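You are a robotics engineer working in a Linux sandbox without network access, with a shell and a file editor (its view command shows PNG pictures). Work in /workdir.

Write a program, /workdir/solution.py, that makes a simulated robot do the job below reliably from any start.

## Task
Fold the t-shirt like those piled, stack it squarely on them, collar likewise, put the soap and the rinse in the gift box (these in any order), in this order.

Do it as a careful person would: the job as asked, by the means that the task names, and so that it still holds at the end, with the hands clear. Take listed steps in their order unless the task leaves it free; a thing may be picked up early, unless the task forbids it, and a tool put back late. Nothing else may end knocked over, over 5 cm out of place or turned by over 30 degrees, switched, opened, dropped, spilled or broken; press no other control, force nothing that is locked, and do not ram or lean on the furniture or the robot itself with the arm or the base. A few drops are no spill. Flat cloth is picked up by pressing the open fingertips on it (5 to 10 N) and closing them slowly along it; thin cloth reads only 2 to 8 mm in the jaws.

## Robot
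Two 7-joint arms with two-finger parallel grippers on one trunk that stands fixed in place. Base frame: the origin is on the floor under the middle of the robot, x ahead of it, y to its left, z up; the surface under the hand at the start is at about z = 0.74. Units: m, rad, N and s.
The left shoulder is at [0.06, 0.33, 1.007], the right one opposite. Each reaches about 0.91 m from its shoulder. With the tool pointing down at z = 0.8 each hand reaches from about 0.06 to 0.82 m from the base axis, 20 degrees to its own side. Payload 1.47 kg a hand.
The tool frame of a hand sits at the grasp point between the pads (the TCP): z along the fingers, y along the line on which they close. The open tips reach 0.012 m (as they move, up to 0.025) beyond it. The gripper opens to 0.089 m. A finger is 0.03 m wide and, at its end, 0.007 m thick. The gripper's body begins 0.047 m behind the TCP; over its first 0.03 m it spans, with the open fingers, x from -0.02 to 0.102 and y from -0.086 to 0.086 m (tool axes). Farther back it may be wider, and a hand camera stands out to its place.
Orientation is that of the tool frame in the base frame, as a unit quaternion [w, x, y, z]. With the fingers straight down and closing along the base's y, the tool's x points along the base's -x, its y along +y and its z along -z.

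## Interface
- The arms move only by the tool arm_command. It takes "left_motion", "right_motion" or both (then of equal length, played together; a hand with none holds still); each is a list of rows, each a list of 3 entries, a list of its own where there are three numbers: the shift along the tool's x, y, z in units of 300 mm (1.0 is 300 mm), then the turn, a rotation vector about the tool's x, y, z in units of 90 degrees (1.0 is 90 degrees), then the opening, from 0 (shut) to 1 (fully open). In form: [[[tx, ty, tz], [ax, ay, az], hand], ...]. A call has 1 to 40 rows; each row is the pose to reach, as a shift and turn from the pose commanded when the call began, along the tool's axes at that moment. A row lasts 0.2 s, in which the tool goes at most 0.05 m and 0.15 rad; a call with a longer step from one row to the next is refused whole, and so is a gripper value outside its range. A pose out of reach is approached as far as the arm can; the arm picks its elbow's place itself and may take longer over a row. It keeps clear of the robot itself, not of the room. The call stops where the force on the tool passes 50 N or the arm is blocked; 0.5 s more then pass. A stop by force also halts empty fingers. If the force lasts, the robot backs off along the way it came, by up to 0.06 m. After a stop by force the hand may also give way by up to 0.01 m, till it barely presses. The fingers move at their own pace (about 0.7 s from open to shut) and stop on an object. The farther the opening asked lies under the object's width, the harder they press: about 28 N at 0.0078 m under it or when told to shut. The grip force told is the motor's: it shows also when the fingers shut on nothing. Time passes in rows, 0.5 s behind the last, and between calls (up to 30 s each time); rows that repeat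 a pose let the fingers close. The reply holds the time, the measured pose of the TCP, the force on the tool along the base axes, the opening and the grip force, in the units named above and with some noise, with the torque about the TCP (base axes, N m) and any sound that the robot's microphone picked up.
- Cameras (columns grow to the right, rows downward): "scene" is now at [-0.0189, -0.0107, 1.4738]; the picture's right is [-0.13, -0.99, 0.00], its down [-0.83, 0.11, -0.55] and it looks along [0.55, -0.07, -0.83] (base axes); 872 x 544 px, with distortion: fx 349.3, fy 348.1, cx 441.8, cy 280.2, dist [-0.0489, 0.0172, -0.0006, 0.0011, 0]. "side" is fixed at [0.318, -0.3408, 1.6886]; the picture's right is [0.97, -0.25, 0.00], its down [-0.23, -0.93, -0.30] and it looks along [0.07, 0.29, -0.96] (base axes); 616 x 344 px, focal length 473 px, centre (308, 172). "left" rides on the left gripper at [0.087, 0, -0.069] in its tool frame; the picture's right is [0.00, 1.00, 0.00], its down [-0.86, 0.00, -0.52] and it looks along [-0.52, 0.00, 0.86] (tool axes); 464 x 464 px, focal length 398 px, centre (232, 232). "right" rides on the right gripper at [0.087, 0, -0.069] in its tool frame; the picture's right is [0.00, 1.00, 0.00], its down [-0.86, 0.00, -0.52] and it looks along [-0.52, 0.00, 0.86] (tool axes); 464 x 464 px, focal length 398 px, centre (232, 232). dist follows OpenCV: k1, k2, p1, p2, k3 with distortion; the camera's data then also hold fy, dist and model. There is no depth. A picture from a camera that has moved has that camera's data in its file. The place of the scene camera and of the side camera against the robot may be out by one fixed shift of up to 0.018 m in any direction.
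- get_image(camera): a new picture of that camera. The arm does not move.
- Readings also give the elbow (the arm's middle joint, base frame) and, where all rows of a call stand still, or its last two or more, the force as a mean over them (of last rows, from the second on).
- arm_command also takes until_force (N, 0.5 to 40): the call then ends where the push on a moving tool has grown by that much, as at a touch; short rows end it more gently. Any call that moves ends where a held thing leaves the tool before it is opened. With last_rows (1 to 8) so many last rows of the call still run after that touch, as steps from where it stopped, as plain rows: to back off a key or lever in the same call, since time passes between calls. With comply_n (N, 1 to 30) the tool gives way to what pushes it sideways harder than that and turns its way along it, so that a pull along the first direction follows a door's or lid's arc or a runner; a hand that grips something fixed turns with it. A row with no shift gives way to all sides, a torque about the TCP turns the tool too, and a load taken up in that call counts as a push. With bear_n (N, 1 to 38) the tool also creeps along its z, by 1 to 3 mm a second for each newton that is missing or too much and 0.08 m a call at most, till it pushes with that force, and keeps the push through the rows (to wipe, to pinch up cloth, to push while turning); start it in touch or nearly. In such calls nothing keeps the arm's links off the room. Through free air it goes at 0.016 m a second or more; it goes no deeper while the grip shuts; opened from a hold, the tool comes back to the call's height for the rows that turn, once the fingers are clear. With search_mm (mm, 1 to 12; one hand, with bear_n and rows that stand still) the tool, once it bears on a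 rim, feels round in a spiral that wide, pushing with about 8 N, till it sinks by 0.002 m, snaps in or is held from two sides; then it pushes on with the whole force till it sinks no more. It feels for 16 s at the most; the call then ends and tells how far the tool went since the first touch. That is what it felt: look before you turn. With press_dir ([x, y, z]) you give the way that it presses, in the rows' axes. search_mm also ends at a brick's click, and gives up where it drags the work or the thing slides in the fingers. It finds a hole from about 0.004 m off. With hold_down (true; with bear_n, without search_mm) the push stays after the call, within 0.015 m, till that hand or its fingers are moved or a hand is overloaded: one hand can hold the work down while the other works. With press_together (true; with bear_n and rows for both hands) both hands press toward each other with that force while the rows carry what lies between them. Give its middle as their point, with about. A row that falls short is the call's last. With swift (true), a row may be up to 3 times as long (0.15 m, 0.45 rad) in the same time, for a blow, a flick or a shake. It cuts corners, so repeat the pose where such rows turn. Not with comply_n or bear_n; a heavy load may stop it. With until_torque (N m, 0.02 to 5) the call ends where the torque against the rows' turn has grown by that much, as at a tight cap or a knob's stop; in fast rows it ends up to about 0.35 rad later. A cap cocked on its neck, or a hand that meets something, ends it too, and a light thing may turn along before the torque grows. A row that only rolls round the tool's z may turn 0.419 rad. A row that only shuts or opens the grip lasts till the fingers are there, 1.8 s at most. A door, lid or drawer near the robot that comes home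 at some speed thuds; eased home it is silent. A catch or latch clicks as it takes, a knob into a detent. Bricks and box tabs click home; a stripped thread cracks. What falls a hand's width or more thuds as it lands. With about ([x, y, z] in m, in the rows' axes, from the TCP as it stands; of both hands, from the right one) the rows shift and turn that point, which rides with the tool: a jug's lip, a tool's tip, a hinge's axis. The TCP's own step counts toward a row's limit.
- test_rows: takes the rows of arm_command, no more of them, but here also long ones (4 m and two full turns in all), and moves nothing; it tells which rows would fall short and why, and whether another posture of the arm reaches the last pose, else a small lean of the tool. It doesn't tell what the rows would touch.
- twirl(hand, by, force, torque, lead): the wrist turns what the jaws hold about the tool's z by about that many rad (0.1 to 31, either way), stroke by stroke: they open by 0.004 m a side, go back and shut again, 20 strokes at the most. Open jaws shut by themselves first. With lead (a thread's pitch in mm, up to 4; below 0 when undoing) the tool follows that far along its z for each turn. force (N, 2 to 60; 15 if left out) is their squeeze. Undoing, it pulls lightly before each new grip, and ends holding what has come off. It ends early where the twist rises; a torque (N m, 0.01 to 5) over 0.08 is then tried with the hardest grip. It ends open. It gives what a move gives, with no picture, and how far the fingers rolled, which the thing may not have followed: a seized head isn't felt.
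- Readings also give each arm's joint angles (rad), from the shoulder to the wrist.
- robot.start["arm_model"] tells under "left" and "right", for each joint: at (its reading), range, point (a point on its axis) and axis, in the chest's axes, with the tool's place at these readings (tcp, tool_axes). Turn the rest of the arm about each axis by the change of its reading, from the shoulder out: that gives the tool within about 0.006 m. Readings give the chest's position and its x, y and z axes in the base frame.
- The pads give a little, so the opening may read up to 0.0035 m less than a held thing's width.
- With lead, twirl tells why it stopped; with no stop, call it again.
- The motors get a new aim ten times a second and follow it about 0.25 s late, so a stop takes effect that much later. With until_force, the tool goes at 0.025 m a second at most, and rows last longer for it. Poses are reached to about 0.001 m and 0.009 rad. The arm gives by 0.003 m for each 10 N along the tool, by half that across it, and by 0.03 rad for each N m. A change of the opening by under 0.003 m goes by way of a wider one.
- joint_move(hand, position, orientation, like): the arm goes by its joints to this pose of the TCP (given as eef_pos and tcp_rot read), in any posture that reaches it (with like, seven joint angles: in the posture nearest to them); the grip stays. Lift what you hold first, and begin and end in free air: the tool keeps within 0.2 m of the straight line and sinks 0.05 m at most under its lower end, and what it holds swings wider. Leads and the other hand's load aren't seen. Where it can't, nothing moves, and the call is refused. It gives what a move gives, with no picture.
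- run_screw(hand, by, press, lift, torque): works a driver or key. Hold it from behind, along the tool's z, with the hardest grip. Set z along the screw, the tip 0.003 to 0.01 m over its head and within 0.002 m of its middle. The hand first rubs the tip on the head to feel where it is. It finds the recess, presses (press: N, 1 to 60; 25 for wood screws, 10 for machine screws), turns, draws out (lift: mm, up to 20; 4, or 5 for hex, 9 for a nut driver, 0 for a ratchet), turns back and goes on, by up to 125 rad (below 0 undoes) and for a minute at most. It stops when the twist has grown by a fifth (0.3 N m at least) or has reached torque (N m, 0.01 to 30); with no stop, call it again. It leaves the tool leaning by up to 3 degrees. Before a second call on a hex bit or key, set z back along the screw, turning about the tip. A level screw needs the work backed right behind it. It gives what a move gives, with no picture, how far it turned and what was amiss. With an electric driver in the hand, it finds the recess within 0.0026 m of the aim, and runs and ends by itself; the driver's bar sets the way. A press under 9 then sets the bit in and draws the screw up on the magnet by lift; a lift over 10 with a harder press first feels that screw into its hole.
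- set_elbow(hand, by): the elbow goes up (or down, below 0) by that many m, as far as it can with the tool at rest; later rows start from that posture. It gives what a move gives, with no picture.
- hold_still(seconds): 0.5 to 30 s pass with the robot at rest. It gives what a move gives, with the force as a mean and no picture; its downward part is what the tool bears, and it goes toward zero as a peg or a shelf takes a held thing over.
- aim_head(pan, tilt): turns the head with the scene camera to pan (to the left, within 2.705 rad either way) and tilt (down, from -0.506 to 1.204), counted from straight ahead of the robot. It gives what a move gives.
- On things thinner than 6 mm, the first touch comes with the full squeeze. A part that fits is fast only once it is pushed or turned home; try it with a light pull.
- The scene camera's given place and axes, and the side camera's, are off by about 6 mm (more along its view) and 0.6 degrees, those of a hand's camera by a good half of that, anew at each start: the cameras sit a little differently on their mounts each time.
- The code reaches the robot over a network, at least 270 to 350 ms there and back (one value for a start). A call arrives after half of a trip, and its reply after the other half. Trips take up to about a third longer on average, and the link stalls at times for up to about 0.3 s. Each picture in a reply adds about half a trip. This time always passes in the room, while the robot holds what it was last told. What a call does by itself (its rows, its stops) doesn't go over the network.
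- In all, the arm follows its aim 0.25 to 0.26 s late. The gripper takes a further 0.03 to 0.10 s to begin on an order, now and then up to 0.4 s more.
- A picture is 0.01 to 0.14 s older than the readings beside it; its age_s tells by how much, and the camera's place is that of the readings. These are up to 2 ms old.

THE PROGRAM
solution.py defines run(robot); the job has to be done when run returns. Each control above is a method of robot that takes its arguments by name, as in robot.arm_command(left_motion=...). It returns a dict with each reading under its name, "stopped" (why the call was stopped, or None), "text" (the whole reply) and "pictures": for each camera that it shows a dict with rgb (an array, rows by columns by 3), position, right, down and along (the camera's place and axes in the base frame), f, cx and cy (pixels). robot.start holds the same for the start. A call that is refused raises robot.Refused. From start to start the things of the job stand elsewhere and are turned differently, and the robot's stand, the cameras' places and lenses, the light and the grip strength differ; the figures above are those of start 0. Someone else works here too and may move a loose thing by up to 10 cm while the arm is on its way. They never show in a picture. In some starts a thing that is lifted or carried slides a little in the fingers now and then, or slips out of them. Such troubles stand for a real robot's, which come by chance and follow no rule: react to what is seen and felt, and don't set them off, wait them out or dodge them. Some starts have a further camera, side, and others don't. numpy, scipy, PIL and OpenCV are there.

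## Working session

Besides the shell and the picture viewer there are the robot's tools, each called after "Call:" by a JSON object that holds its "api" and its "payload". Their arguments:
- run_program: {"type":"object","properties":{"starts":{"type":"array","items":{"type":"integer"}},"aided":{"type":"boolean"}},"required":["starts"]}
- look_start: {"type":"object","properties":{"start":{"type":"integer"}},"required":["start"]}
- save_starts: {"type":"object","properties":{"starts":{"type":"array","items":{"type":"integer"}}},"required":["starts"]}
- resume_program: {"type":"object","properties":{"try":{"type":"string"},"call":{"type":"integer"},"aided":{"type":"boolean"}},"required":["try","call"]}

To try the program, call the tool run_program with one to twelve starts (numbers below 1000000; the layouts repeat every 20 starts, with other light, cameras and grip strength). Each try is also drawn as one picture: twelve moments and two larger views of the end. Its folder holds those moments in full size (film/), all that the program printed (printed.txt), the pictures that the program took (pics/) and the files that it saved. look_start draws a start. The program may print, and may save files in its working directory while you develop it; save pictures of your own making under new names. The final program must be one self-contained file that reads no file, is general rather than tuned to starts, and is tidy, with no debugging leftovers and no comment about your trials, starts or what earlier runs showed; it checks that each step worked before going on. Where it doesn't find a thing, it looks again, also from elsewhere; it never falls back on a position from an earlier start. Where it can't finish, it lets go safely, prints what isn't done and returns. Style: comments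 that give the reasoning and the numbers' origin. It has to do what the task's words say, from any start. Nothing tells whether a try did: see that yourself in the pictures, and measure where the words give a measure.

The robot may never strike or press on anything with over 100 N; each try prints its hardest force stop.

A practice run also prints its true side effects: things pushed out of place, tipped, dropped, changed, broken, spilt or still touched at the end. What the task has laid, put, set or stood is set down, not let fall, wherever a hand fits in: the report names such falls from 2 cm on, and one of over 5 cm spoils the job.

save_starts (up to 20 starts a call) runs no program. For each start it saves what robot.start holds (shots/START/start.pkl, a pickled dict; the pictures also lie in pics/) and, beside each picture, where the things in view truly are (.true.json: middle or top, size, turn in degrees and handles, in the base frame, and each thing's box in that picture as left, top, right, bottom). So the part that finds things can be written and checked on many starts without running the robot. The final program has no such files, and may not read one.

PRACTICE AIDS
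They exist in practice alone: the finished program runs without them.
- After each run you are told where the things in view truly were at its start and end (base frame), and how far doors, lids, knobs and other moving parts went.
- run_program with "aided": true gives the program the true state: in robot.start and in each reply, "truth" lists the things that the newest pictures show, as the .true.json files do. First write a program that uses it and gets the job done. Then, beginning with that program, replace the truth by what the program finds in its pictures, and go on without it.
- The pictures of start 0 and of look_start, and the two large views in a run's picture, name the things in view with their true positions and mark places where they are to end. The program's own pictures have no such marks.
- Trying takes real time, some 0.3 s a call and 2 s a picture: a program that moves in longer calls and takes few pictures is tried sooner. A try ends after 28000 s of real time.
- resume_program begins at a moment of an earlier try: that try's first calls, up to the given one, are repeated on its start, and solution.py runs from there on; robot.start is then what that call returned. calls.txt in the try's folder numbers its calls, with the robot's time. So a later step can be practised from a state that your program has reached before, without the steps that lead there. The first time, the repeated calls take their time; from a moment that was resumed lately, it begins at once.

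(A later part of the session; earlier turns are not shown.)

```bash
cd /workdir; cat src/g_shirt.py
```

```text
# ---------------------------------------------------------------- handling the shirt

PINCH_GAP = 0.04
FARTHEST_EYE = 0.61
PACKET_HEIGHT = 0.018


class Shirt:
    def __init__(self, bench):
        self.bench, self.arms = bench, bench.arms
        self.spot, self.last_grips, self.trailing, self.face = None, [], None, None

    # ---- seeing

    def loose_cloth(self, view):
        """The largest piece of dyed cloth beside the pile, or None."""
        mask = view.dyed() & ~view.covered_by(self.bench.things['pile'], 0.01) & ~view.covered_by(self.bench.things['rinse'])
        parts = blobs(opened(mask, 1))
        return parts[0] if parts and parts[0].sum() * view.res ** 2 > 0.013 else None

    def look(self, height=HIGH):
        """A view from above with the shirt's outline, taken again until the shirt is well within it."""
        for _ in range(4):
            if self.spot is None:
                view = self.bench.overview(TABLE + 0.02)
                cloth = self.loose_cloth(view)
                self.spot = np.array([self.bench.edge + 0.25, 0]) if cloth is None else view.grid[cloth].mean(0)
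            view = View(self.bench.look_down(self.spot, height, 'left' if self.spot[1] > -0.2 else 'right'), self.spot)
            cloth = self.loose_cloth(view)
            if cloth is None:
                self.spot, height = None, HIGH
                continue
            view.set_cloth(cloth)
            middle = (view.outline.min(0) + view.outline.max(0)) / 2
            off, self.spot = norm(middle - self.spot), middle
            if off < 0.04 or (off < 0.12 and not (grown(cloth, 2) & ~view.seen).any()):
                log('view', view)
                return view
        raise Trouble('the t-shirt is not to be seen')

    def room(self, points, *without):
        """How far points are from what a pinch must keep off; the pile's board is 0.025 m wider than the pile."""
        points = np.asarray(points)
        return np.min([points[..., 0] - self.bench.edge + 0.015] + [block.distance(points) - 0.02 * (name == 'pile')
                      for name, block in self.bench.things.items() if name not in without], 0)

    def best_lie(self, *without):
        """Where the shirt has most room, and the hands with it, lying on its front with the collar away."""
        rim = np.vstack([np.linspace(a, b, 6) for a, b in zip(OUTLINE, np.roll(OUTLINE, 1, 0))])
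        grips = [(side * u, v) for side in (-1, 1) for u, v in ((HALF_WIDTH, HEM_V + 0.03), (0.22, 0.06))]
        nearest = min(self.bench.edge + 0.035 - HEM_V, FARTHEST_EYE)
        trials = []
        for x, y, angle in itertools.product(np.arange(nearest, FARTHEST_EYE + 0.001, 0.015), np.arange(-0.25, 0.25, 0.01),
                                             np.arange(-0.3, 0.31, 0.1)):
            pose = Pose((x, y), angle, BACK)
            crowding = sum((np.maximum(0.07 - block.distance(pose.at(rim)), 0) ** 2).sum() for block in self.bench.blocks(*without))
            cramped = np.maximum(0.04 - self.room(pose.at(grips), *without), 0).sum()
            trials.append((30 * crowding + 30 * cramped + 30 * max(x - 0.5, 0) ** 2 + 2 * x + 2 * angle ** 2 + 2 * y ** 2, pose))
        return min(trials, key=lambda trial: trial[0])[1]

    def work_zone(self):
        lie = self.best_lie('soap', 'rinse')
        return Block(lie.at((0, -0.02)), lie.angle, (0.56, 0.56), TABLE)

    # ---- gripping

    def pinch(self, way, gap=PINCH_GAP, thick=0.004, force=6):
        """Presses the open fingertips on the cloth at the way's points and closes them; lets go if that fails."""
        hands = list(way)
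        floor = max(goal['p'][2] for goal in way.values()) - (TIP - tip_reach(gap))
        if len(hands) == 1:
            self.bench.park()
        if not (self.bench.approach(amended(way, z=floor + 0.13, gap=gap)) and self.arms.move(each(hands, z=floor + 0.055), tag='down')):
            return False
        self.arms.move(each(hands, z=floor + thick + 0.005), until_force=5, tag='touch')
        above = max(self.arms.tip(hand)[2] for hand in hands) - floor
        if above < thick + 0.03:
            self.arms.move({**each(hands), 'rows': 2 + math.ceil(max(above, 0) / 0.005)}, each(hands, gap=0), bear_n=force, tag='pinch')
            if len(self.holding(hands)) == len(hands):
                return True
        self.let_go(hands, gap)
        return False

    def holding(self, hands):
        return [hand for hand in hands if 0.001 < self.arms.gap(hand) < 0.025]

    def let_go(self, hands, gap=PINCH_GAP):
        self.arms.move(each(hands, gap=gap), each(hands, by=[0, 0, 0.03]), each(hands, by=[0, 0, 0.09]), tag='release')

    def give_up_hold(self, hands, middle):
        """After a slip or a snag: lets the cloth that is still held down toward the middle of the free table."""
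        held = self.holding(hands)
        if held:
            shift = middle - np.mean([self.arms.tip(hand)[:2] for hand in held], 0)
            self.arms.move(each(held, by=xyz(shift / 2, 0)),
                           {h: dict(p=xyz(self.arms.tip(h)[:2] + shift, TABLE + 0.05)) for h in held}, tag='give up')
        self.let_go(hands)
        self.spot, self.trailing, self.last_grips = None, None, []

    # ---- spreading

    def hang_and_lay(self, grips, closings, span, layouts, straighten=False):
        """Picks the cloth up at two points, pulls it taut between the hands and lays it out.

        A layout is (heading of the line from the first grip to the second, path of their middle, steps, extra cost).
        The path begins where the cloth hangs; steps are the row lengths toward its further points."""
        grips = np.array(grips)
        middle, line, apart = grips.mean(0), heading(grips[1] - grips[0]), norm(grips[1] - grips[0])
        slack = min(apart, span - 0.03)
        options = []
        for layout in layouts:
            goal, path, _, extra = layout
            turn = wrap(goal - line)
            ends = [c + turn + (wrap(line - c, math.pi) if straighten else 0) for c in closings]
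            tracks = []
            for side, grip, start, end in zip((-0.5, 0.5), grips, closings, ends):
                track = [Stop(xyz(grip, TABLE + 0.002), start, pinch=True, gap=PINCH_GAP), Stop(xyz(grip, TABLE + 0.1), start)]
                for s, rise in ((0.3, 0.6), (0.65, 0.95), (1, 1)):
                    place = middle + s * (path[0][:2] - middle) + side * (apart + s * (slack - apart)) * along(line + s * turn)
                    track.append(Stop(xyz(place, TABLE + rise * (path[0][2] - TABLE)), start + s * (end - start)))
                tracks.append(track + [Stop(p + xyz(side * span * along(goal), 0), end) for p in path[1:]])
            cost, ways, hands = plan(tracks, self.bench.blocks())
            options.append((cost + extra, ways, hands, layout))
        _, ways, hands, (goal, path, steps, _) = min(options, key=lambda option: option[0])
        log('lay plan', [round(o[0], 2) for o in options], hands, goal)
        self.last_grips, self.trailing = list(grips), None
        if not self.pinch(ways[0]):
            return False
        outward = dict(zip(hands, (xyz(-along(goal), 0), xyz(along(goal), 0))))
        laid = self.arms.move(*ways[1:5], tag='lift') and len(self.holding(hands)) == 2
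        if laid:
            self.arms.move({h: dict(by=outward[h] * (span + 0.02 - slack) / 2) for h in hands}, until_force=2.0, tag='stretch')
            # The hands stop a little late, so they give 0.008 m back.
            reached = (self.arms.tip(hands[1]) - self.arms.tip(hands[0])) @ outward[hands[1]] - 0.008
            rest = [{'step': step, **{h: {**way[h], 'p': way[h]['p'] + outward[h] * (reached - span) / 2} for h in hands}}
                    for way, step in zip(ways[5:], steps)]
            laid = len(self.holding(hands)) == 2 and self.arms.move(*rest, swift=max(steps) > 0.05, tag='lay')
        if not laid:
            self.give_up_hold(hands, self.best_lie().at((0, -0.1)))
            return False
        self.last_grips, self.trailing = [self.arms.tip(h)[:2] for h in hands], unit((path[1] - path[-1])[:2])
        self.spot = path[-1][:2] + 0.18 * self.trailing
        self.let_go(hands)
        return True

    def crosswise(self, path, extra):
        """The four ways to lay the shirt across the table; path holds (y from the middle, height)."""
        centre = np.array([self.bench.edge + 0.23, self.best_lie().at((0, -0.1))[1]])
        return [(goal, [xyz(centre + [0, way * y], TABLE + z) for y, z in path], [0.045] * len(path), extra)
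                for goal in (0, math.pi) for way in (-1, 1)]

    def shake_out(self, view):
        """Hangs the shirt by two of its corners and lays it across the table, to bring the hem to light."""
        tips = [tip for tip in sharp_tips(view) if self.room(tip[0] + 0.015 * tip[1]) > 0.025]

        def merit(pair):
            (a, _, blunt_a), (b, _, blunt_b) = pair
            if not self.last_grips:
                return norm(a - b) - 0.5 * (blunt_a + blunt_b)
            # Once the shirt is drawn out, neighbouring corners open it; opposite ones only make a rope of it.
            sideways = (view.outline - a) @ left_of(unit(b - a))
            again = all(norm(np.array(self.last_grips) - point).min() < 0.06 for point in (a, b))
            return min(norm(a - b), 0.3) - 0.5 * (blunt_a + blunt_b) - 1.5 * min(sideways.max(), -sideways.min()) - 0.15 * again
        pairs = [pair for pair in itertools.combinations(tips, 2) if norm(pair[0][0] - pair[1][0]) > 0.13]
        if not pairs:
            return self.draw_out(view)
        pair = max(pairs, key=merit)
        log('tips', pair)
        layouts = self.crosswise(X.get('path1', ((-0.18, 0.33), (-0.1, 0.29), (0.18, 0.12), (0.15, 0.012))), 0)
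        return self.hang_and_lay([point + 0.015 * inward for point, inward, _ in pair],
                                 [heading(left_of(inward)) for _, inward, _ in pair], X.get('span1', 0.32), layouts)

    def draw_out(self, view):
        """Lifts the shirt by one point so that it falls open, and draws it out along the free table."""
        points = view.grid[opened(view.cloth, 4) | ~view.cloth.any()]
        points = points[self.room(points) > min(0.04, self.room(points).max() - 0.002)]
        self.hang_from(xyz(points[np.argmin(norm(points - view.grid[view.cloth].mean(0)))], TABLE + 0.002))

    def hang_from(self, grip):
        lie = self.best_lie()
        path = [xyz(lie.at((0, v)), TABLE + z) for v, z in ((0.05, 0.48), (0.08, 0.36), (-0.15, 0.12), (-0.22, 0.02))]
        options = []
        for closing in (0, math.pi / 2):
            track = [Stop(grip, closing, pinch=True, gap=PINCH_GAP), Stop(grip + [0, 0, 0.3], closing)] + [Stop(p, closing) for p in path]
            options.append(plan([track], self.bench.blocks()))
        _, ways, hands = min(options, key=lambda option: option[0])
        if self.pinch(ways[0], thick=0.015):
            shakes = [{**amended(ways[2], by=[0, 0, drop]), 'step': 0.12} for drop in (-0.12, 0, -0.12, 0)]
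            if (self.arms.move(*ways[1:3], tag='lift') and self.arms.move(*shakes, swift=True, tag='shake')
                    and self.arms.move(*ways[3:], tag='lay')):
                self.let_go(hands)
            else:
                self.give_up_hold(hands, lie.at((0, -0.1)))
        self.spot, self.trailing, self.last_grips = None, None, []

    def lay_by_hem(self, corners):
        """Hangs the shirt by the ends of its hem, swings it away from the robot and draws it back, front down."""
        lie = self.best_lie()
        log('hem', corners, lie)
        path = [xyz(lie.at((0, HEM_V + 0.012 + v)), TABLE + z)
                for v, z in X.get('path2', ((0.22, 0.47), (0.45, 0.48), (0.44, 0.42), (0.27, 0.095), (0, 0.01)))]
        across = self.crosswise(((0, 0.45), (-0.14, 0.38), (-0.14, 0.22), (0, 0.05), (0.14, 0.012)), 15)
        return self.hang_and_lay([point + 0.025 * inward + 0.012 * up for point, inward, up in corners], [heading(c[1]) for c in corners],
                                 0.28, [(heading(lie.eu), path, (0.12, 0.1, 0.12, 0.05), 0)] + across, straighten=True)

    def open_hem(self, view, body):
        """The hem's corners, if the lower part of the shirt lies open enough to tell them."""
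        guesses = [(SKIRT.refine(view, body), 0.3)] if body.misfit < 0.3 else []
        guesses.append((SKIRT.find(view), 0.22))
        if self.trailing is not None:
            # What trailed behind the hands is most likely the hem, so a poorer match will do there.
            guesses.append((SKIRT.find(view, toward=heading(-self.trailing)), 0.42))
        log('hem guesses', guesses)
        for pose, limit in guesses:
            corners = hem_corners(view, pose)
            if (pose.misfit < limit and 0.22 < norm(corners[0][0] - corners[1][0]) < 0.37
                    and all(self.room(point + 0.025 * inward + 0.012 * up) > 0.022 for point, inward, up in corners)):
                return corners
        return None

    def spread(self):
        """Works on the shirt until it lies flat on its front, collar away; returns the view and the pose."""
        hem_lays = 0
        for _ in range(X.get('lays', 10)):
            view = self.look()
            body = BODY.find(view)
            log('fit', body, view.cloth.sum() * view.res ** 2)
            if (body.face == BACK and body.misfit < 0.11 + 0.025 * hem_lays and abs(wrap(body.angle)) < 0.5
                    and norm(body.origin - self.best_lie().origin) < 0.06):
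                return view, body
            corners = self.open_hem(view, body)
            if corners:
                hem_lays += self.lay_by_hem(corners)
                self.trailing = None
            else:
                self.shake_out(view)
        raise Trouble('the t-shirt would not lie flat')

    # ---- folding

    def fold_over(self, edges, ends, thick, land):
        """Takes the cloth's rim at the points edges, with one finger beside it, and lays it on the points ends."""
        inset, tracks = PINCH_GAP / 2 - 0.006, []
        for edge, end in zip(edges, ends):
            way, reach = unit(end - edge), norm(end - edge)
            start, finish = edge + inset * way, end - 0.016 * way
            track = [Stop(xyz(start, TABLE + 0.002), heading(way), pinch=True, gap=PINCH_GAP)]
            for angle in np.linspace(0, math.pi, 6)[1:]:
                # A flattened arc keeps the cloth slack, so that the part on the table is not dragged.
                s = ((1 - math.cos(angle)) / 2 + angle / math.pi) / 2
                height = 0.004 + land * s + 0.78 * math.sin(angle) * max(reach / 2 - inset, 0.015)
                track.append(Stop(xyz(start + s * (finish - start), TABLE + height), heading(way)))
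            tracks.append(track)
        cost, ways, hands = plan(tracks, self.bench.blocks())
        log('fold plan', round(cost, 2), hands, edges, ends)
        if not self.pinch(ways[0], PINCH_GAP, thick, 6 if thick < 0.008 else 8):
            return False
        if not self.arms.move(*ways[1:], tag='fold'):
            # After a slip the other hand goes to the nearer end of its arc.
            self.arms.move(min(amended(ways[0], by=[0, 0, land]), ways[-1],
                               key=lambda goal: sum(norm(goal[h]['p'] - self.arms.tip(h)) for h in hands)), tag='rescue')
        # The fingers leave along the fold's way, which smooths the flap out instead of plucking it up.
        self.arms.move(each(hands, gap=0.025), each(hands, by=xyz(0.025 * way, 0.004)), each(hands, by=xyz(0.02 * way, 0.03)),
                       each(hands, by=[0, 0, 0.09]), tag='sweep')
        return True

    def loose_rims(self, view, pose, side, crease):
        """Where one side of the shirt still reaches beyond the crease: a grip (u, v) near the hem and one on the sleeve."""
        uv = pose.uv(view.outline)
        low = uv[np.argmax(np.where(uv[:, 1] < -0.12, side * uv[:, 0] - 1.3 * uv[:, 1], -9)), 1] + 0.022
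        high = np.clip(uv[np.argmax(np.where(np.abs(uv[:, 1] - 0.06) < 0.08, side * uv[:, 0], -9)), 1] - 0.012, 0.02, 0.10)
        rims = []
        for v in (low + np.arange(0, 0.09, 0.006), high + np.array([0, 0.015, -0.015, 0.03, -0.03, 0.045, -0.045, -0.06, -0.08])):
            places = np.array([(extent(view, pose, 0, at)[int(side > 0)], at) for at in v])
            places = places[side * places[:, 0] > crease + 0.025]
            free = places[self.room(pose.at(places - [side * 0.014, 0])) > 0.032]
            if len(free):
                rims.append(free[0])
        return rims

    def fold_side(self, view, pose, side, crease):
        """Folds one side in at u = side * crease; the cloth rolls, so the fold comes to lie 0.01 m inside the aim."""
        for _ in range(3):
            rims = self.loose_rims(view, pose, side, crease)
            if not rims:
                break
            aim = side * (crease + X.get('roll', 0.010))
            self.fold_over([pose.at(rim) for rim in rims], [pose.at((2 * aim - u, v)) for u, v in rims], 0.004, 0.008)
            view = self.look()
            report(view, pose, 'side')
        return view

    def fold_half(self, view, pose):
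        """Lays the collar end on the hem end, which turns the front up."""
        for _ in range(3):
            middle = np.median([extent(view, pose, 0, v).mean() for v in (0, 0.04, 0.08, 0.11)])
            target = np.median([extent(view, pose, 0, v).mean() for v in (-0.22, -0.18, -0.14)])
            hem, neck = extent(view, pose, 1, middle, 0.07)
            if neck - hem < 0.34:
                break
            mirror = min(2 * (neck - FOLDED[0]), hem + neck)
            shoulders = [(middle + u, extent(view, pose, 1, middle + u)[1]) for u in (-0.068, 0.068)]
            self.fold_over([pose.at(s) for s in shoulders], [pose.at((u - middle + target, mirror - v)) for u, v in shoulders], 0.009, 0.014)
            self.spot = pose.at((0, -0.13))
            view = self.look(0.5)
            report(view, pose, 'half')
        return view

    def fold(self, leeway):
        """Folds the shirt in thirds and then in half; returns the packet, or None if it is not like the stock."""
        view, pose = self.spread()
        report(view, pose, 'flat')
        half = FOLDED[1] / 2
        first = -1
        view = self.fold_side(view, pose, first, half)
        shifted = HALVES[-first].refine(view, pose)
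        log('shifted', shifted)
        if shifted.misfit < 0.25:
            pose = shifted
        done = np.median([first * extent(view, pose, 0, v)[int(first > 0)] for v in (-0.2, -0.12, -0.04, 0.04, 0.1)])
        view = self.fold_side(view, pose, -first, np.clip(FOLDED[1] - done, half - 0.01, half + 0.01))
        view = self.fold_half(view, pose)
        return self.packet(view, leeway)

    def packet(self, view, leeway):
        """The folded shirt as a Block headed toward its collar, if size, shape and face are those of the stock."""
        face, outline = STOCK.find(view, (FRONT,)), rectangle(view.outline, TABLE + PACKET_HEIGHT)
        angle = face.angle + wrap(outline.angle - face.angle, math.pi / 2)
        local = Pose(outline.centre, angle, FRONT)
        across = np.median([extent(view, local, 0, v) for v in np.linspace(-0.08, 0.06, 6)], 0)
        lengthwise = np.array([np.median([extent(view, local, 1, u)[0] for u in (-0.05, 0, 0.05)]), extent(view, local, 1, 0, 0.07)[1]])
        packet = Block(local.at((across.mean(), lengthwise.mean())), angle, (np.ptp(lengthwise), np.ptp(across)), outline.top)
        stray = packet.distance(view.outline).max()
        log('packet', packet, face, 'stray', stray)
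        if face.misfit < 0.3 * leeway and np.abs(packet.size - FOLDED).max() < 0.025 * leeway and stray < 0.025 * leeway:
            self.face = face.uv(packet.centre), packet.angle - face.angle
            return packet
        return None

    # ---- stacking

    def stack(self, packet):
        """Lifts the packet by its fold, which keeps it shut, and draws it onto the pile, collar end first."""
        pile, gap, base = self.bench.things['pile'], 0.05, packet.top - PACKET_HEIGHT
        inset = gap / 2 - 0.007
        reach, source, target = packet.size[0] - inset, along(packet.angle), along(pile.angle)
        grip = packet.centre - source * (packet.size[0] / 2 - inset)
        goal = pile.centre - target * (packet.size[0] / 2 - inset - X.get('ahead', 0.014))
        options = []
        for turn in np.array([0, -2 * math.pi]) + (pile.angle - packet.angle) % (2 * math.pi):
            track = [Stop(xyz(grip, base + 0.002), packet.angle, pinch=True, gap=gap)]
            track += [Stop(xyz(grip + source * reach * d, base + reach * h), packet.angle) for d, h in ((0.08, 0.3), (0.4, 0.75), (0.7, 1.1))]
            a, b = (xyz(xy, pile.top + reach + 0.03) for xy in (grip + 0.7 * reach * source, goal + 0.95 * reach * target))
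            track += [Stop(a + s * (b - a), packet.angle + s * turn) for s in (0, 0.5, 1)]
            track += [Stop(xyz(goal + target * reach * d, pile.top + 0.008 + reach * h), packet.angle + turn)
                      for d, h in ((0.9, 0.97), (0.6, 0.8), (0.25, 0.45), (0.05, 0.12), (0, 0))]
            options.append(plan([track], self.bench.blocks()))
        cost, ways, hands = min((option for option in options if option), key=lambda option: option[0])
        log('carry plan', round(cost, 2), hands)
        if not self.pinch(ways[0], gap, PACKET_HEIGHT):
            return False
        if self.arms.move(*ways[1:7], tag='carry') and self.holding(hands) and self.arms.move(*ways[7:], tag='lay'):
            self.let_go(hands)
            return True
        self.give_up_hold(hands, self.best_lie().at((0, -0.1)))
        return False

    def packet_on_pile(self, packet, leeway):
        """Among the stock the packet has no outline of its own, so its spiral tells where it lies."""
        pile = self.bench.things['pile']
        z = pile.top + PACKET_HEIGHT - 0.005
        view = View(self.bench.look_down(pile.centre, 0.45, z=z), pile.centre, z=z)
        if not view.dyed().any():
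            return None
        view.set_cloth(blobs(view.dyed())[0])
        face, (middle, skew) = STOCK.find(view, (FRONT,)), self.face
        laid = Block(face.at(middle), face.angle + skew, packet.size, pile.top + PACKET_HEIGHT)
        stray = np.minimum(pile.distance(view.outline), laid.distance(view.outline)).max()
        log('view', view)
        log('stacked', face, laid, 'off', (laid.centre - pile.centre) @ pile.axes.T, math.degrees(wrap(laid.angle - pile.angle)), 'stray', stray)
        return laid if face.misfit < 0.3 * leeway and stray < 0.025 * leeway else None

    def on_table(self):
        self.spot = None
        return self.loose_cloth(self.bench.overview(TABLE + 0.02)) is not None

    def stack_squarely(self, packet, leeway):
        pile = self.bench.locate_pile()
        for lenience in (1, 1.25, 1.5):
            laid = self.stack(packet) or packet.top > pile.top
            if self.on_table():
                packet = self.packet(self.look(0.5), leeway)
            else:
                packet = self.packet_on_pile(packet, leeway) if laid else None
                if packet and max(norm(packet.centre - pile.centre) / 0.02, abs(wrap(packet.angle - pile.angle)) / 0.15) < lenience:
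                    return True
            if packet is None:
                break
        return False

    def fold_and_stack(self):
        """A fold or a stack that fails the check is shaken open and done again, with a milder check each time."""
        for leeway in X.get('leeways', (1, 1.25, 1.5, 2)):
            if leeway > 1:
                pile = self.bench.things['pile']
                self.draw_out(self.look()) if self.on_table() else self.hang_from(xyz(pile.centre, pile.top))
            packet = self.fold(leeway)
            if packet and self.stack_squarely(packet, leeway):
                return
        raise Trouble('the t-shirt would not come to lie folded on the pile')
```

```bash
cd /workdir; cat src/c_vision.py src/d_things.py
```

```text
# ---------------------------------------------------------------- pictures

MAT_RGB = np.array([72., 110., 90.])


def project(cam, points):
    d = np.asarray(points, float) - cam['position']
    depth = np.maximum(d @ cam['along'], 1e-3)
    x, y = d @ cam['right'] / depth, d @ cam['down'] / depth
    if 'dist' in cam:
        k1, k2, p1, p2, k3 = cam['dist']
        r2 = x * x + y * y
        s = 1 + r2 * (k1 + r2 * (k2 + r2 * k3))
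        x, y = x * s + 2 * p1 * x * y + p2 * (r2 + 2 * x * x), y * s + p1 * (r2 + 2 * y * y) + 2 * p2 * x * y
    return np.stack([cam['cx'] + cam['f'] * x, cam['cy'] + cam.get('fy', cam['f']) * y], -1)


def slide(cam, points, z):
    """Moves points along their lines of sight to the height z."""
    d = np.asarray(points, float) - cam['position']
    return cam['position'] + d * (z - cam['position'][2]) / d[..., 2:]


def disk(r):
    return cv2.getStructuringElement(cv2.MORPH_ELLIPSE, (2 * int(r) + 1,) * 2)


def grown(mask, r):
    return cv2.dilate(mask.astype(np.uint8), disk(r)) > 0


def opened(mask, r):
    return cv2.morphologyEx(mask.astype(np.uint8), cv2.MORPH_OPEN, disk(r)) > 0


def closed(mask, r):
    return cv2.morphologyEx(mask.astype(np.uint8), cv2.MORPH_CLOSE, disk(r)) > 0


def outlines(mask):
    return cv2.findContours(mask.astype(np.uint8), cv2.RETR_EXTERNAL, cv2.CHAIN_APPROX_NONE)[0]


def filled(mask):
    return cv2.drawContours(np.zeros(mask.shape, np.uint8), outlines(mask), -1, 1, -1) > 0


def blobs(mask):
    """The connected parts of a mask, largest first."""
    _, labels, stats, _ = cv2.connectedComponentsWithStats(mask.astype(np.uint8))
    return [labels == i for i in 1 + np.argsort(-stats[1:, cv2.CC_STAT_AREA])[:12]]


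def greenish(rgb):
    r, g, b = np.moveaxis(rgb.astype(np.float32), -1, 0)
    return (g > 1.18 * r) & (g < 1.9 * r) & (b < 1.1 * g) & (g > 30)


def white_balance(rgb):
    """Gains that give the cutting mat its nominal colour, or None if too little of it shows."""
    mat = opened(greenish(rgb), 2)
    return MAT_RGB / np.median(rgb[mat], axis=0) if mat.sum() > 6000 else None


def features(cloth, red, green):
    cloth = cloth.astype(np.float32)
    return np.dstack([cloth, cloth * (red - 0.45) * 1.3, cloth * (green - 0.68) * 2.6]).astype(np.float32)


class View:
    """A picture redrawn as a map of a level plane, with x up and y to the left."""

    def __init__(self, cam, centre, half=0.36, z=TABLE + 0.004, res=0.002):
        self.cam, self.centre, self.z, self.res, self.n = cam, np.array(centre[:2], float), z, res, round(half / res)
        k = np.arange(-self.n, self.n + 1)
        self.grid = self.centre - res * np.stack(np.meshgrid(k, k, indexing='ij'), -1)
        uv = project(cam, np.dstack([self.grid, np.full(self.grid.shape[:2], z)])).astype(np.float32) - 0.5
        smooth = cv2.GaussianBlur(cam['rgb'], (0, 0), 0.6).astype(np.float32)
        self.rgb = cv2.remap(smooth, uv[..., 0], uv[..., 1], cv2.INTER_LINEAR) * cam['gain'].astype(np.float32)
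        self.seen = self.rgb.max(2) > 42
        blue = self.rgb[..., 2] + 1
        self.red, self.green = self.rgb[..., 0] / blue, self.rgb[..., 1] / blue

    def px(self, xy):
        return (self.n + (self.centre - np.asarray(xy)[..., :2]) / self.res)[..., ::-1]

    def xy(self, px):
        return self.centre - (np.asarray(px)[..., ::-1] - self.n) * self.res

    def sample(self, image, xy):
        px = self.px(xy).astype(np.float32)
        return cv2.remap(image.astype(np.float32), px[..., 0], px[..., 1], cv2.INTER_LINEAR)

    def covered_by(self, block, margin=0.0):
        corners = [xyz(c, z) for c in block.corners(margin) for z in (TABLE, block.top)]
        hull = cv2.convexHull(np.round(self.px(slide(self.cam, corners, self.z))).astype(np.int32))
        return cv2.fillConvexPoly(np.zeros(self.seen.shape, np.uint8), hull, 1) > 0

    def dyed(self):
        """Tie-dyed cloth: blue or purple, and the white that lies close to these."""
        dye = opened(self.seen & (self.green < 0.95) & (self.red < 1.15) & (self.red + self.green < 1.8), 1)
        white = ((self.red > 0.3) & (self.red < 1.12) & (self.green < 1.1)
                 & (self.rgb[..., 2] > 150 + 35 * (self.red > 1.0)))
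        return filled(closed(dye | (white & grown(dye, 0.016 / self.res)), 1))

    def set_cloth(self, mask):
        self.cloth = mask
        self.outline = self.xy(max(outlines(mask), key=len)[:, 0].astype(float))
        look = features(mask, np.clip(self.red, 0.25, 1.0), np.clip(self.green, 0.48, 1.02))
        self.look = cv2.GaussianBlur(look, (0, 0), 0.003 / self.res)


# ---------------------------------------------------------------- the shirt

HALF_WIDTH, HEM_V, COLLAR_V = 0.162, -0.274, 0.170
SIDE = [(0, 0.158), (0.035, 0.160), (0.05, COLLAR_V), (0.06, 0.160), (0.16, 0.122), (0.25, 0.068),
        (0.208, -0.012), (HALF_WIDTH, 0.0), (HALF_WIDTH, HEM_V)]
OUTLINE = np.array(SIDE + [(-u, v) for u, v in SIDE[::-1]])
PITCH = 0.109
DYE = np.array([[.39, .53], [.34, .53], [.33, .54], [.32, .55], [.31, .58], [.31, .63], [.30, .67], [.30, .70],
                [.31, .75], [.32, .80], [.41, .86], [.69, .95], [.91, 1.01], [.94, .89], [.81, .63], [.58, .53]])
BACK, FRONT = 1, -1


class Pose:
    """How a shirt lies: the eye of its spiral, the heading of its collar and the face that is up."""

    def __init__(self, origin, angle, face, misfit=0.0):
        self.origin, self.angle, self.face, self.misfit = np.array(origin, float), angle, face, misfit
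        self.ev = along(angle)
        self.eu = -face * left_of(self.ev)

    def at(self, uv):
        return self.origin + np.asarray(uv, float) @ np.array([self.eu, self.ev])

    def uv(self, xy):
        return (np.asarray(xy)[..., :2] - self.origin) @ np.array([self.eu, self.ev]).T

    def __repr__(s): return f'Pose({np.round(s.origin,4).tolist()},{math.degrees(s.angle):.1f},{s.face},misfit {s.misfit:.3f})'


class Patch:
    """A part of the shirt as it looks when flat, and how much each spot of it counts in a match."""
    RES = 0.004

    def __init__(self, anchor, reach, weight, outline=OUTLINE):
        self.anchor, self.n = np.array(anchor, float), int(reach / self.RES)
        k = np.arange(-self.n, self.n + 1) * self.RES
        u, v = np.meshgrid(anchor[0] + k, anchor[1] - k)
        fine = np.zeros((4 * len(k),) * 2, np.uint8)
        corners = ((outline - self.anchor) * [1, -1] / self.RES + self.n) * 4 + 1.5
        cv2.fillPoly(fine, [np.round(corners).astype(np.int32)], 255)
        inside = cv2.resize(fine, u.shape, interpolation=cv2.INTER_AREA) / 255
        phase = (np.hypot(u, v) / PITCH - np.arctan2(v, u) / (2 * math.pi)) * len(DYE)
        colours = [np.interp(phase, np.arange(len(DYE)), c, period=len(DYE)) for c in DYE.T]
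        self.look = cv2.GaussianBlur(features(inside, *colours), (0, 0), 0.7)
        self.uv = np.dstack([u, v])
        weights = weight(u, v) * grown(inside > 0.5, 5) * (norm(self.uv - self.anchor) < reach)
        self.weights = (weights / weights.sum()).astype(np.float32)

    def placed(self, anchor_xy, angle, face):
        return Pose(Pose(anchor_xy, angle, face).at(-self.anchor), angle, face)

    def misfit(self, view, pose):
        return float((((view.sample(view.look, pose.at(self.uv)) - self.look) ** 2).sum(2) * self.weights).sum())

    def refine(self, view, pose):
        def moved(x):
            return self.placed(pose.at(self.anchor) + 0.01 * x[:2], pose.angle + 0.1 * x[2], pose.face)
        fit = minimize(lambda x: self.misfit(view, moved(x)), np.zeros(3), method='Nelder-Mead',
                       options=dict(initial_simplex=np.vstack([np.zeros(3), 0.5 * np.eye(3)]), xatol=0.03, fatol=1e-4))
        found = moved(fit.x)
        found.misfit = fit.fun
        return found

    def find(self, view, faces=(BACK, FRONT), toward=None):
        """The pose that fits best, out of all places, faces and turns (or those within 30 degrees of toward)."""
        thin, n = round(self.RES / view.res), self.n
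        small = cv2.copyMakeBorder(view.look[::thin, ::thin], n, n, n, n, cv2.BORDER_CONSTANT)
        image = np.dstack([small, (small ** 2).sum(2)])
        # Correlating with this gives the weighted squared difference, up to a constant.
        template = np.dstack([-2 * self.look * self.weights[..., None], self.weights])
        found = []
        for face in faces:
            trials = []
            for degrees in range(0, 360, 10) if toward is None else math.degrees(toward) + np.arange(-30, 31, 10):
                turned = cv2.warpAffine(template[:, ::face], cv2.getRotationMatrix2D((n, n), degrees, 1), template.shape[:2])
                low, _, at, _ = cv2.minMaxLoc(cv2.matchTemplate(image, turned, cv2.TM_CCORR))
                trials.append((low, at, degrees))
            _, at, degrees = min(trials)
            found.append(self.refine(view, self.placed(view.xy(np.array(at) * thin), math.radians(degrees), face)))
        return min(found, key=lambda pose: pose.misfit)


BODY = Patch((0, -0.05), 0.30, lambda u, v: 1.0 * ((np.abs(u) < HALF_WIDTH - 0.01) | (v < -0.03)))
SKIRT = Patch((0, -0.21), 0.21, lambda u, v: np.clip((-0.10 - v) / 0.08, 0, 1))
HALVES = {k: Patch((0.05 * k, -0.07), 0.28, lambda u, v, k=k: 1.0 * (k * u > np.where(v < -0.04, -0.015, 0.075)) * ((k * u < 0.15) | (v < -0.03)))
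          for k in (-1, 1)}


def sharp_tips(view):
    """Corners that stick out of the cloth: (point, way inward, share of cloth in a small disk round it)."""
    px = view.px(view.outline).round().astype(int)
    disks = [disk(r / view.res) for r in (0.010, 0.024)]
    share = np.mean([cv2.filter2D(view.cloth.astype(np.float32), -1, d / d.sum())[px[:, 1], px[:, 0]] for d in disks], 0)
    cloth, tips = view.grid[view.cloth], []
    for i in np.argsort(share):
        point = view.outline[i]
        if share[i] > 0.46 and len(tips) >= 4:
            break
        if all(norm(point - tip[0]) > 0.03 for tip in tips):
            tips.append((point, unit(cloth[norm(cloth - point) < 0.025].mean(0) - point), float(share[i])))
    return tips


def hem_corners(view, pose):
    """For the hem's ends at -u and +u: (corner, way along the hem, way up the body)."""
    uv, corners = pose.uv(view.outline), []
    for side in (-1, 1):
        i = np.argmax(np.where(uv[:, 1] < -0.12, side * uv[:, 0] - 1.3 * uv[:, 1], -9))
        rel = uv - uv[i]
        hem = (norm(rel) < 0.07) & (norm(rel) > 0.012) & (-side * rel[:, 0] > np.abs(rel[:, 1]))
        inward = -side * pose.eu
        if hem.any():
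            inward = unit(inward + unit(view.outline[hem].mean(0) - view.outline[i]))
        corners.append((view.outline[i], inward, left_of(inward) * np.sign(left_of(inward) @ pose.ev)))
    return corners


def extent(view, pose, axis, at, width=0.01):
    """Lowest and highest u (axis 0) or v (axis 1) of the cloth in a band at the other coordinate."""
    uv = pose.uv(view.grid[view.cloth])
    off = np.abs(uv[:, 1 - axis] - at)
    band = uv[off < off.min() + width, axis]
    return np.array([band.min(), band.max()])


# The shirts on the pile show the front's spiral; their fold runs 0.052 m below its eye.
FOLDED, CREASE_V, MIDDLE_V = np.array([0.222, 0.189]), -0.052, 0.057
STOCK = Patch((0, MIDDLE_V), 0.17, lambda u, v: 1.0 * (v < 0.125),
              np.array([(0.092, CREASE_V), (0.092, 0.15), (-0.092, 0.15), (-0.092, CREASE_V)]))
STOCK_SKEW = 0.035
# ---------------------------------------------------------------- the other things

SOAP, RIM = np.array([0.062, 0.040, 0.024]), TABLE + 0.044
BOTTLE_WIDTH, BOTTLE_LENGTH, BOTTLE_BODY = 0.036, 0.073, 0.058


def rectangle(points, top):
    """The smallest Block round the points, its length first."""
    centre, size, degrees = cv2.minAreaRect(np.asarray(points, np.float32))
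    return Block(centre, math.radians(degrees + 90 * (size[1] > size[0])), sorted(size, reverse=True), top)


def soap_face(cam, centre, half, size, height):
    """The cream rectangle of this size that fits best: (score, Block).

    In shade the soap is no brighter than the table, but all four edges step down, and its top bears print."""
    view = View(cam, centre, half, TABLE + 0.006 + height, 0.001 if half < 0.2 else 0.002)
    light = np.log(view.rgb[..., 1] + 10)
    strokes = cv2.morphologyEx(light, cv2.MORPH_BLACKHAT, disk(0.004 / view.res))
    pale = (view.green > 0.8) & (view.red > 0.8) & (view.red < 1.65) & (view.rgb[..., 1] > 55)
    cream = (np.abs(view.green - 1.17) < 0.075) & (np.abs(view.red - 1.15) < 0.14)
    flaws = np.float32(0.6 * ~cream + 3 * ~pale)
    k = -view.res * np.arange(-round(0.044 / view.res), round(0.044 / view.res) + 1)
    grid = np.stack(np.meshgrid(k, k, indexing='ij'), -1)
    ends, found = np.array(size) / 2, []
    for angle in np.arange(0, math.pi, 60 * view.res):
        local = grid @ np.array([along(angle), left_of(along(angle))]).T

        def zone(middle, reach):
            weights = np.clip((reach - np.abs(local - middle)) / view.res + 0.5, 0, 1).prod(-1)
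            return (weights / weights.sum()).astype(np.float32)
        inner, outer = (np.array([zone(normal * (ends + off), np.where(normal, 0.0015, ends - 0.004))
                                  for normal in np.array([[1, 0], [-1, 0], [0, 1], [0, -1]])]) for off in (-0.0025, 0.002))
        steps = np.tanh(np.array([cv2.filter2D(light, -1, kernel) for kernel in inner - outer]) / 0.4)
        ink = cv2.filter2D(strokes, -1, zone(0, [0.018, 0.012]) - 2 * inner.mean(0)) * (size[1] > 0.03)
        # The edge of the picture or of a finger is no edge of the soap.
        unseen = cv2.filter2D(np.float32(~view.seen), -1, outer.mean(0))
        score = (steps.min(0) + steps.mean(0) + 12 * np.minimum(ink, 0.05)
                 - cv2.filter2D(flaws, -1, zone(0, ends - 0.002)) - 12 * np.maximum(unseen - 0.02, 0))
        found.append((score.max(), score.argmax(), angle))
    score, at, angle = max(found)
    return score, Block(view.grid.reshape(-1, 2)[at], angle, size, view.z)


def find_soap(cam, centre, half):
    """The bar lies flat as a rule, but after a slip it may stand on its side or its end."""
    score, soap = 1.15, None
    for up in (2, 1, 0):
        if score < 1.8:
            score, soap = max((score, soap), soap_face(cam, centre, half, np.delete(SOAP, up), SOAP[up]), key=lambda match: match[0])
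    return soap


def find_rinse(cam, centre, half):
    """The bottle is purple with no blue beside it. From above it is round standing and long lying."""
    view = View(cam, centre, half, TABLE + 0.03, 0.001 if half < 0.2 else 0.002)
    mm = 0.001 / view.res
    blue = opened(view.seen & (view.red < 0.6) & (view.green < 0.95) & (view.green > view.red), 2 * mm)
    purple = opened((view.green < 0.8) & (view.red - view.green > 0.1) & (view.red < 1.15) & (view.rgb[..., 2] > 30), 1)
    purple &= ~grown(closed(blue, 14 * mm), 10 * mm)
    for part in sorted((part & purple for part in blobs(grown(purple, 15 * mm))), key=np.count_nonzero, reverse=True):
        body = rectangle(view.grid[part], TABLE + BOTTLE_WIDTH + 0.009)
        if (part.sum() * view.res ** 2 > 2.5e-4 and 0.015 < body.size[1] < 0.044 and body.size[0] < 0.07
                and blue[body.distance(view.grid) < 0.03].mean() < 0.22):
            if body.size[0] < (BOTTLE_WIDTH + BOTTLE_BODY) / 2:
                return Block(body.centre, 0, (BOTTLE_WIDTH,) * 2, TABLE + BOTTLE_LENGTH + 0.009)
            # The cap adds to the purple body at one end or the other.
            return Block(body.centre, body.angle, (2 * BOTTLE_LENGTH - BOTTLE_BODY, BOTTLE_WIDTH), body.top)
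    return None


def cardboard(view):
    """Red over green is 1.25 on the gift box and 1.03 on the table."""
    return (view.red > 1.15 * view.green) & (view.red > 1.5) & (view.rgb[..., 0] > 35)


def find_box(cam, centre, half):
    view = View(cam, centre, half, RIM)
    for part in blobs(opened(filled(closed(opened(cardboard(view), 1), 2)), 6)):
        box = rectangle(view.grid[part], RIM)
        if box.size[1] > 0.09 and box.size[0] < 0.2 and part.sum() * view.res ** 2 > 0.7 * box.size.prod():
            return box
    return None


def find_rag(view):
    """Crumpled white cloth: colourless like the boards, but shaded all over by its folds."""
    rough = cv2.morphologyEx(np.log(view.rgb[..., 1] + 10), cv2.MORPH_GRADIENT, disk(1)) > 0.07
    grey = (np.abs(view.red - 1.04) < 0.14) & (np.abs(view.green - 1.06) < 0.1) & (view.rgb[..., 1] > 70)
    share = cv2.GaussianBlur((grey & rough).astype(np.float32), (0, 0), 0.012 / view.res)
    parts = blobs(opened(closed(share > 0.28, 6), 10))
    return rectangle(view.grid[grown(parts[0], 3)], TABLE + 0.06) if parts else None


def bare_table(view):
    return (view.red > 1.1) & (view.red < 1.55) & (view.green > 1.12) & (view.rgb[..., 1] > 90)
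```

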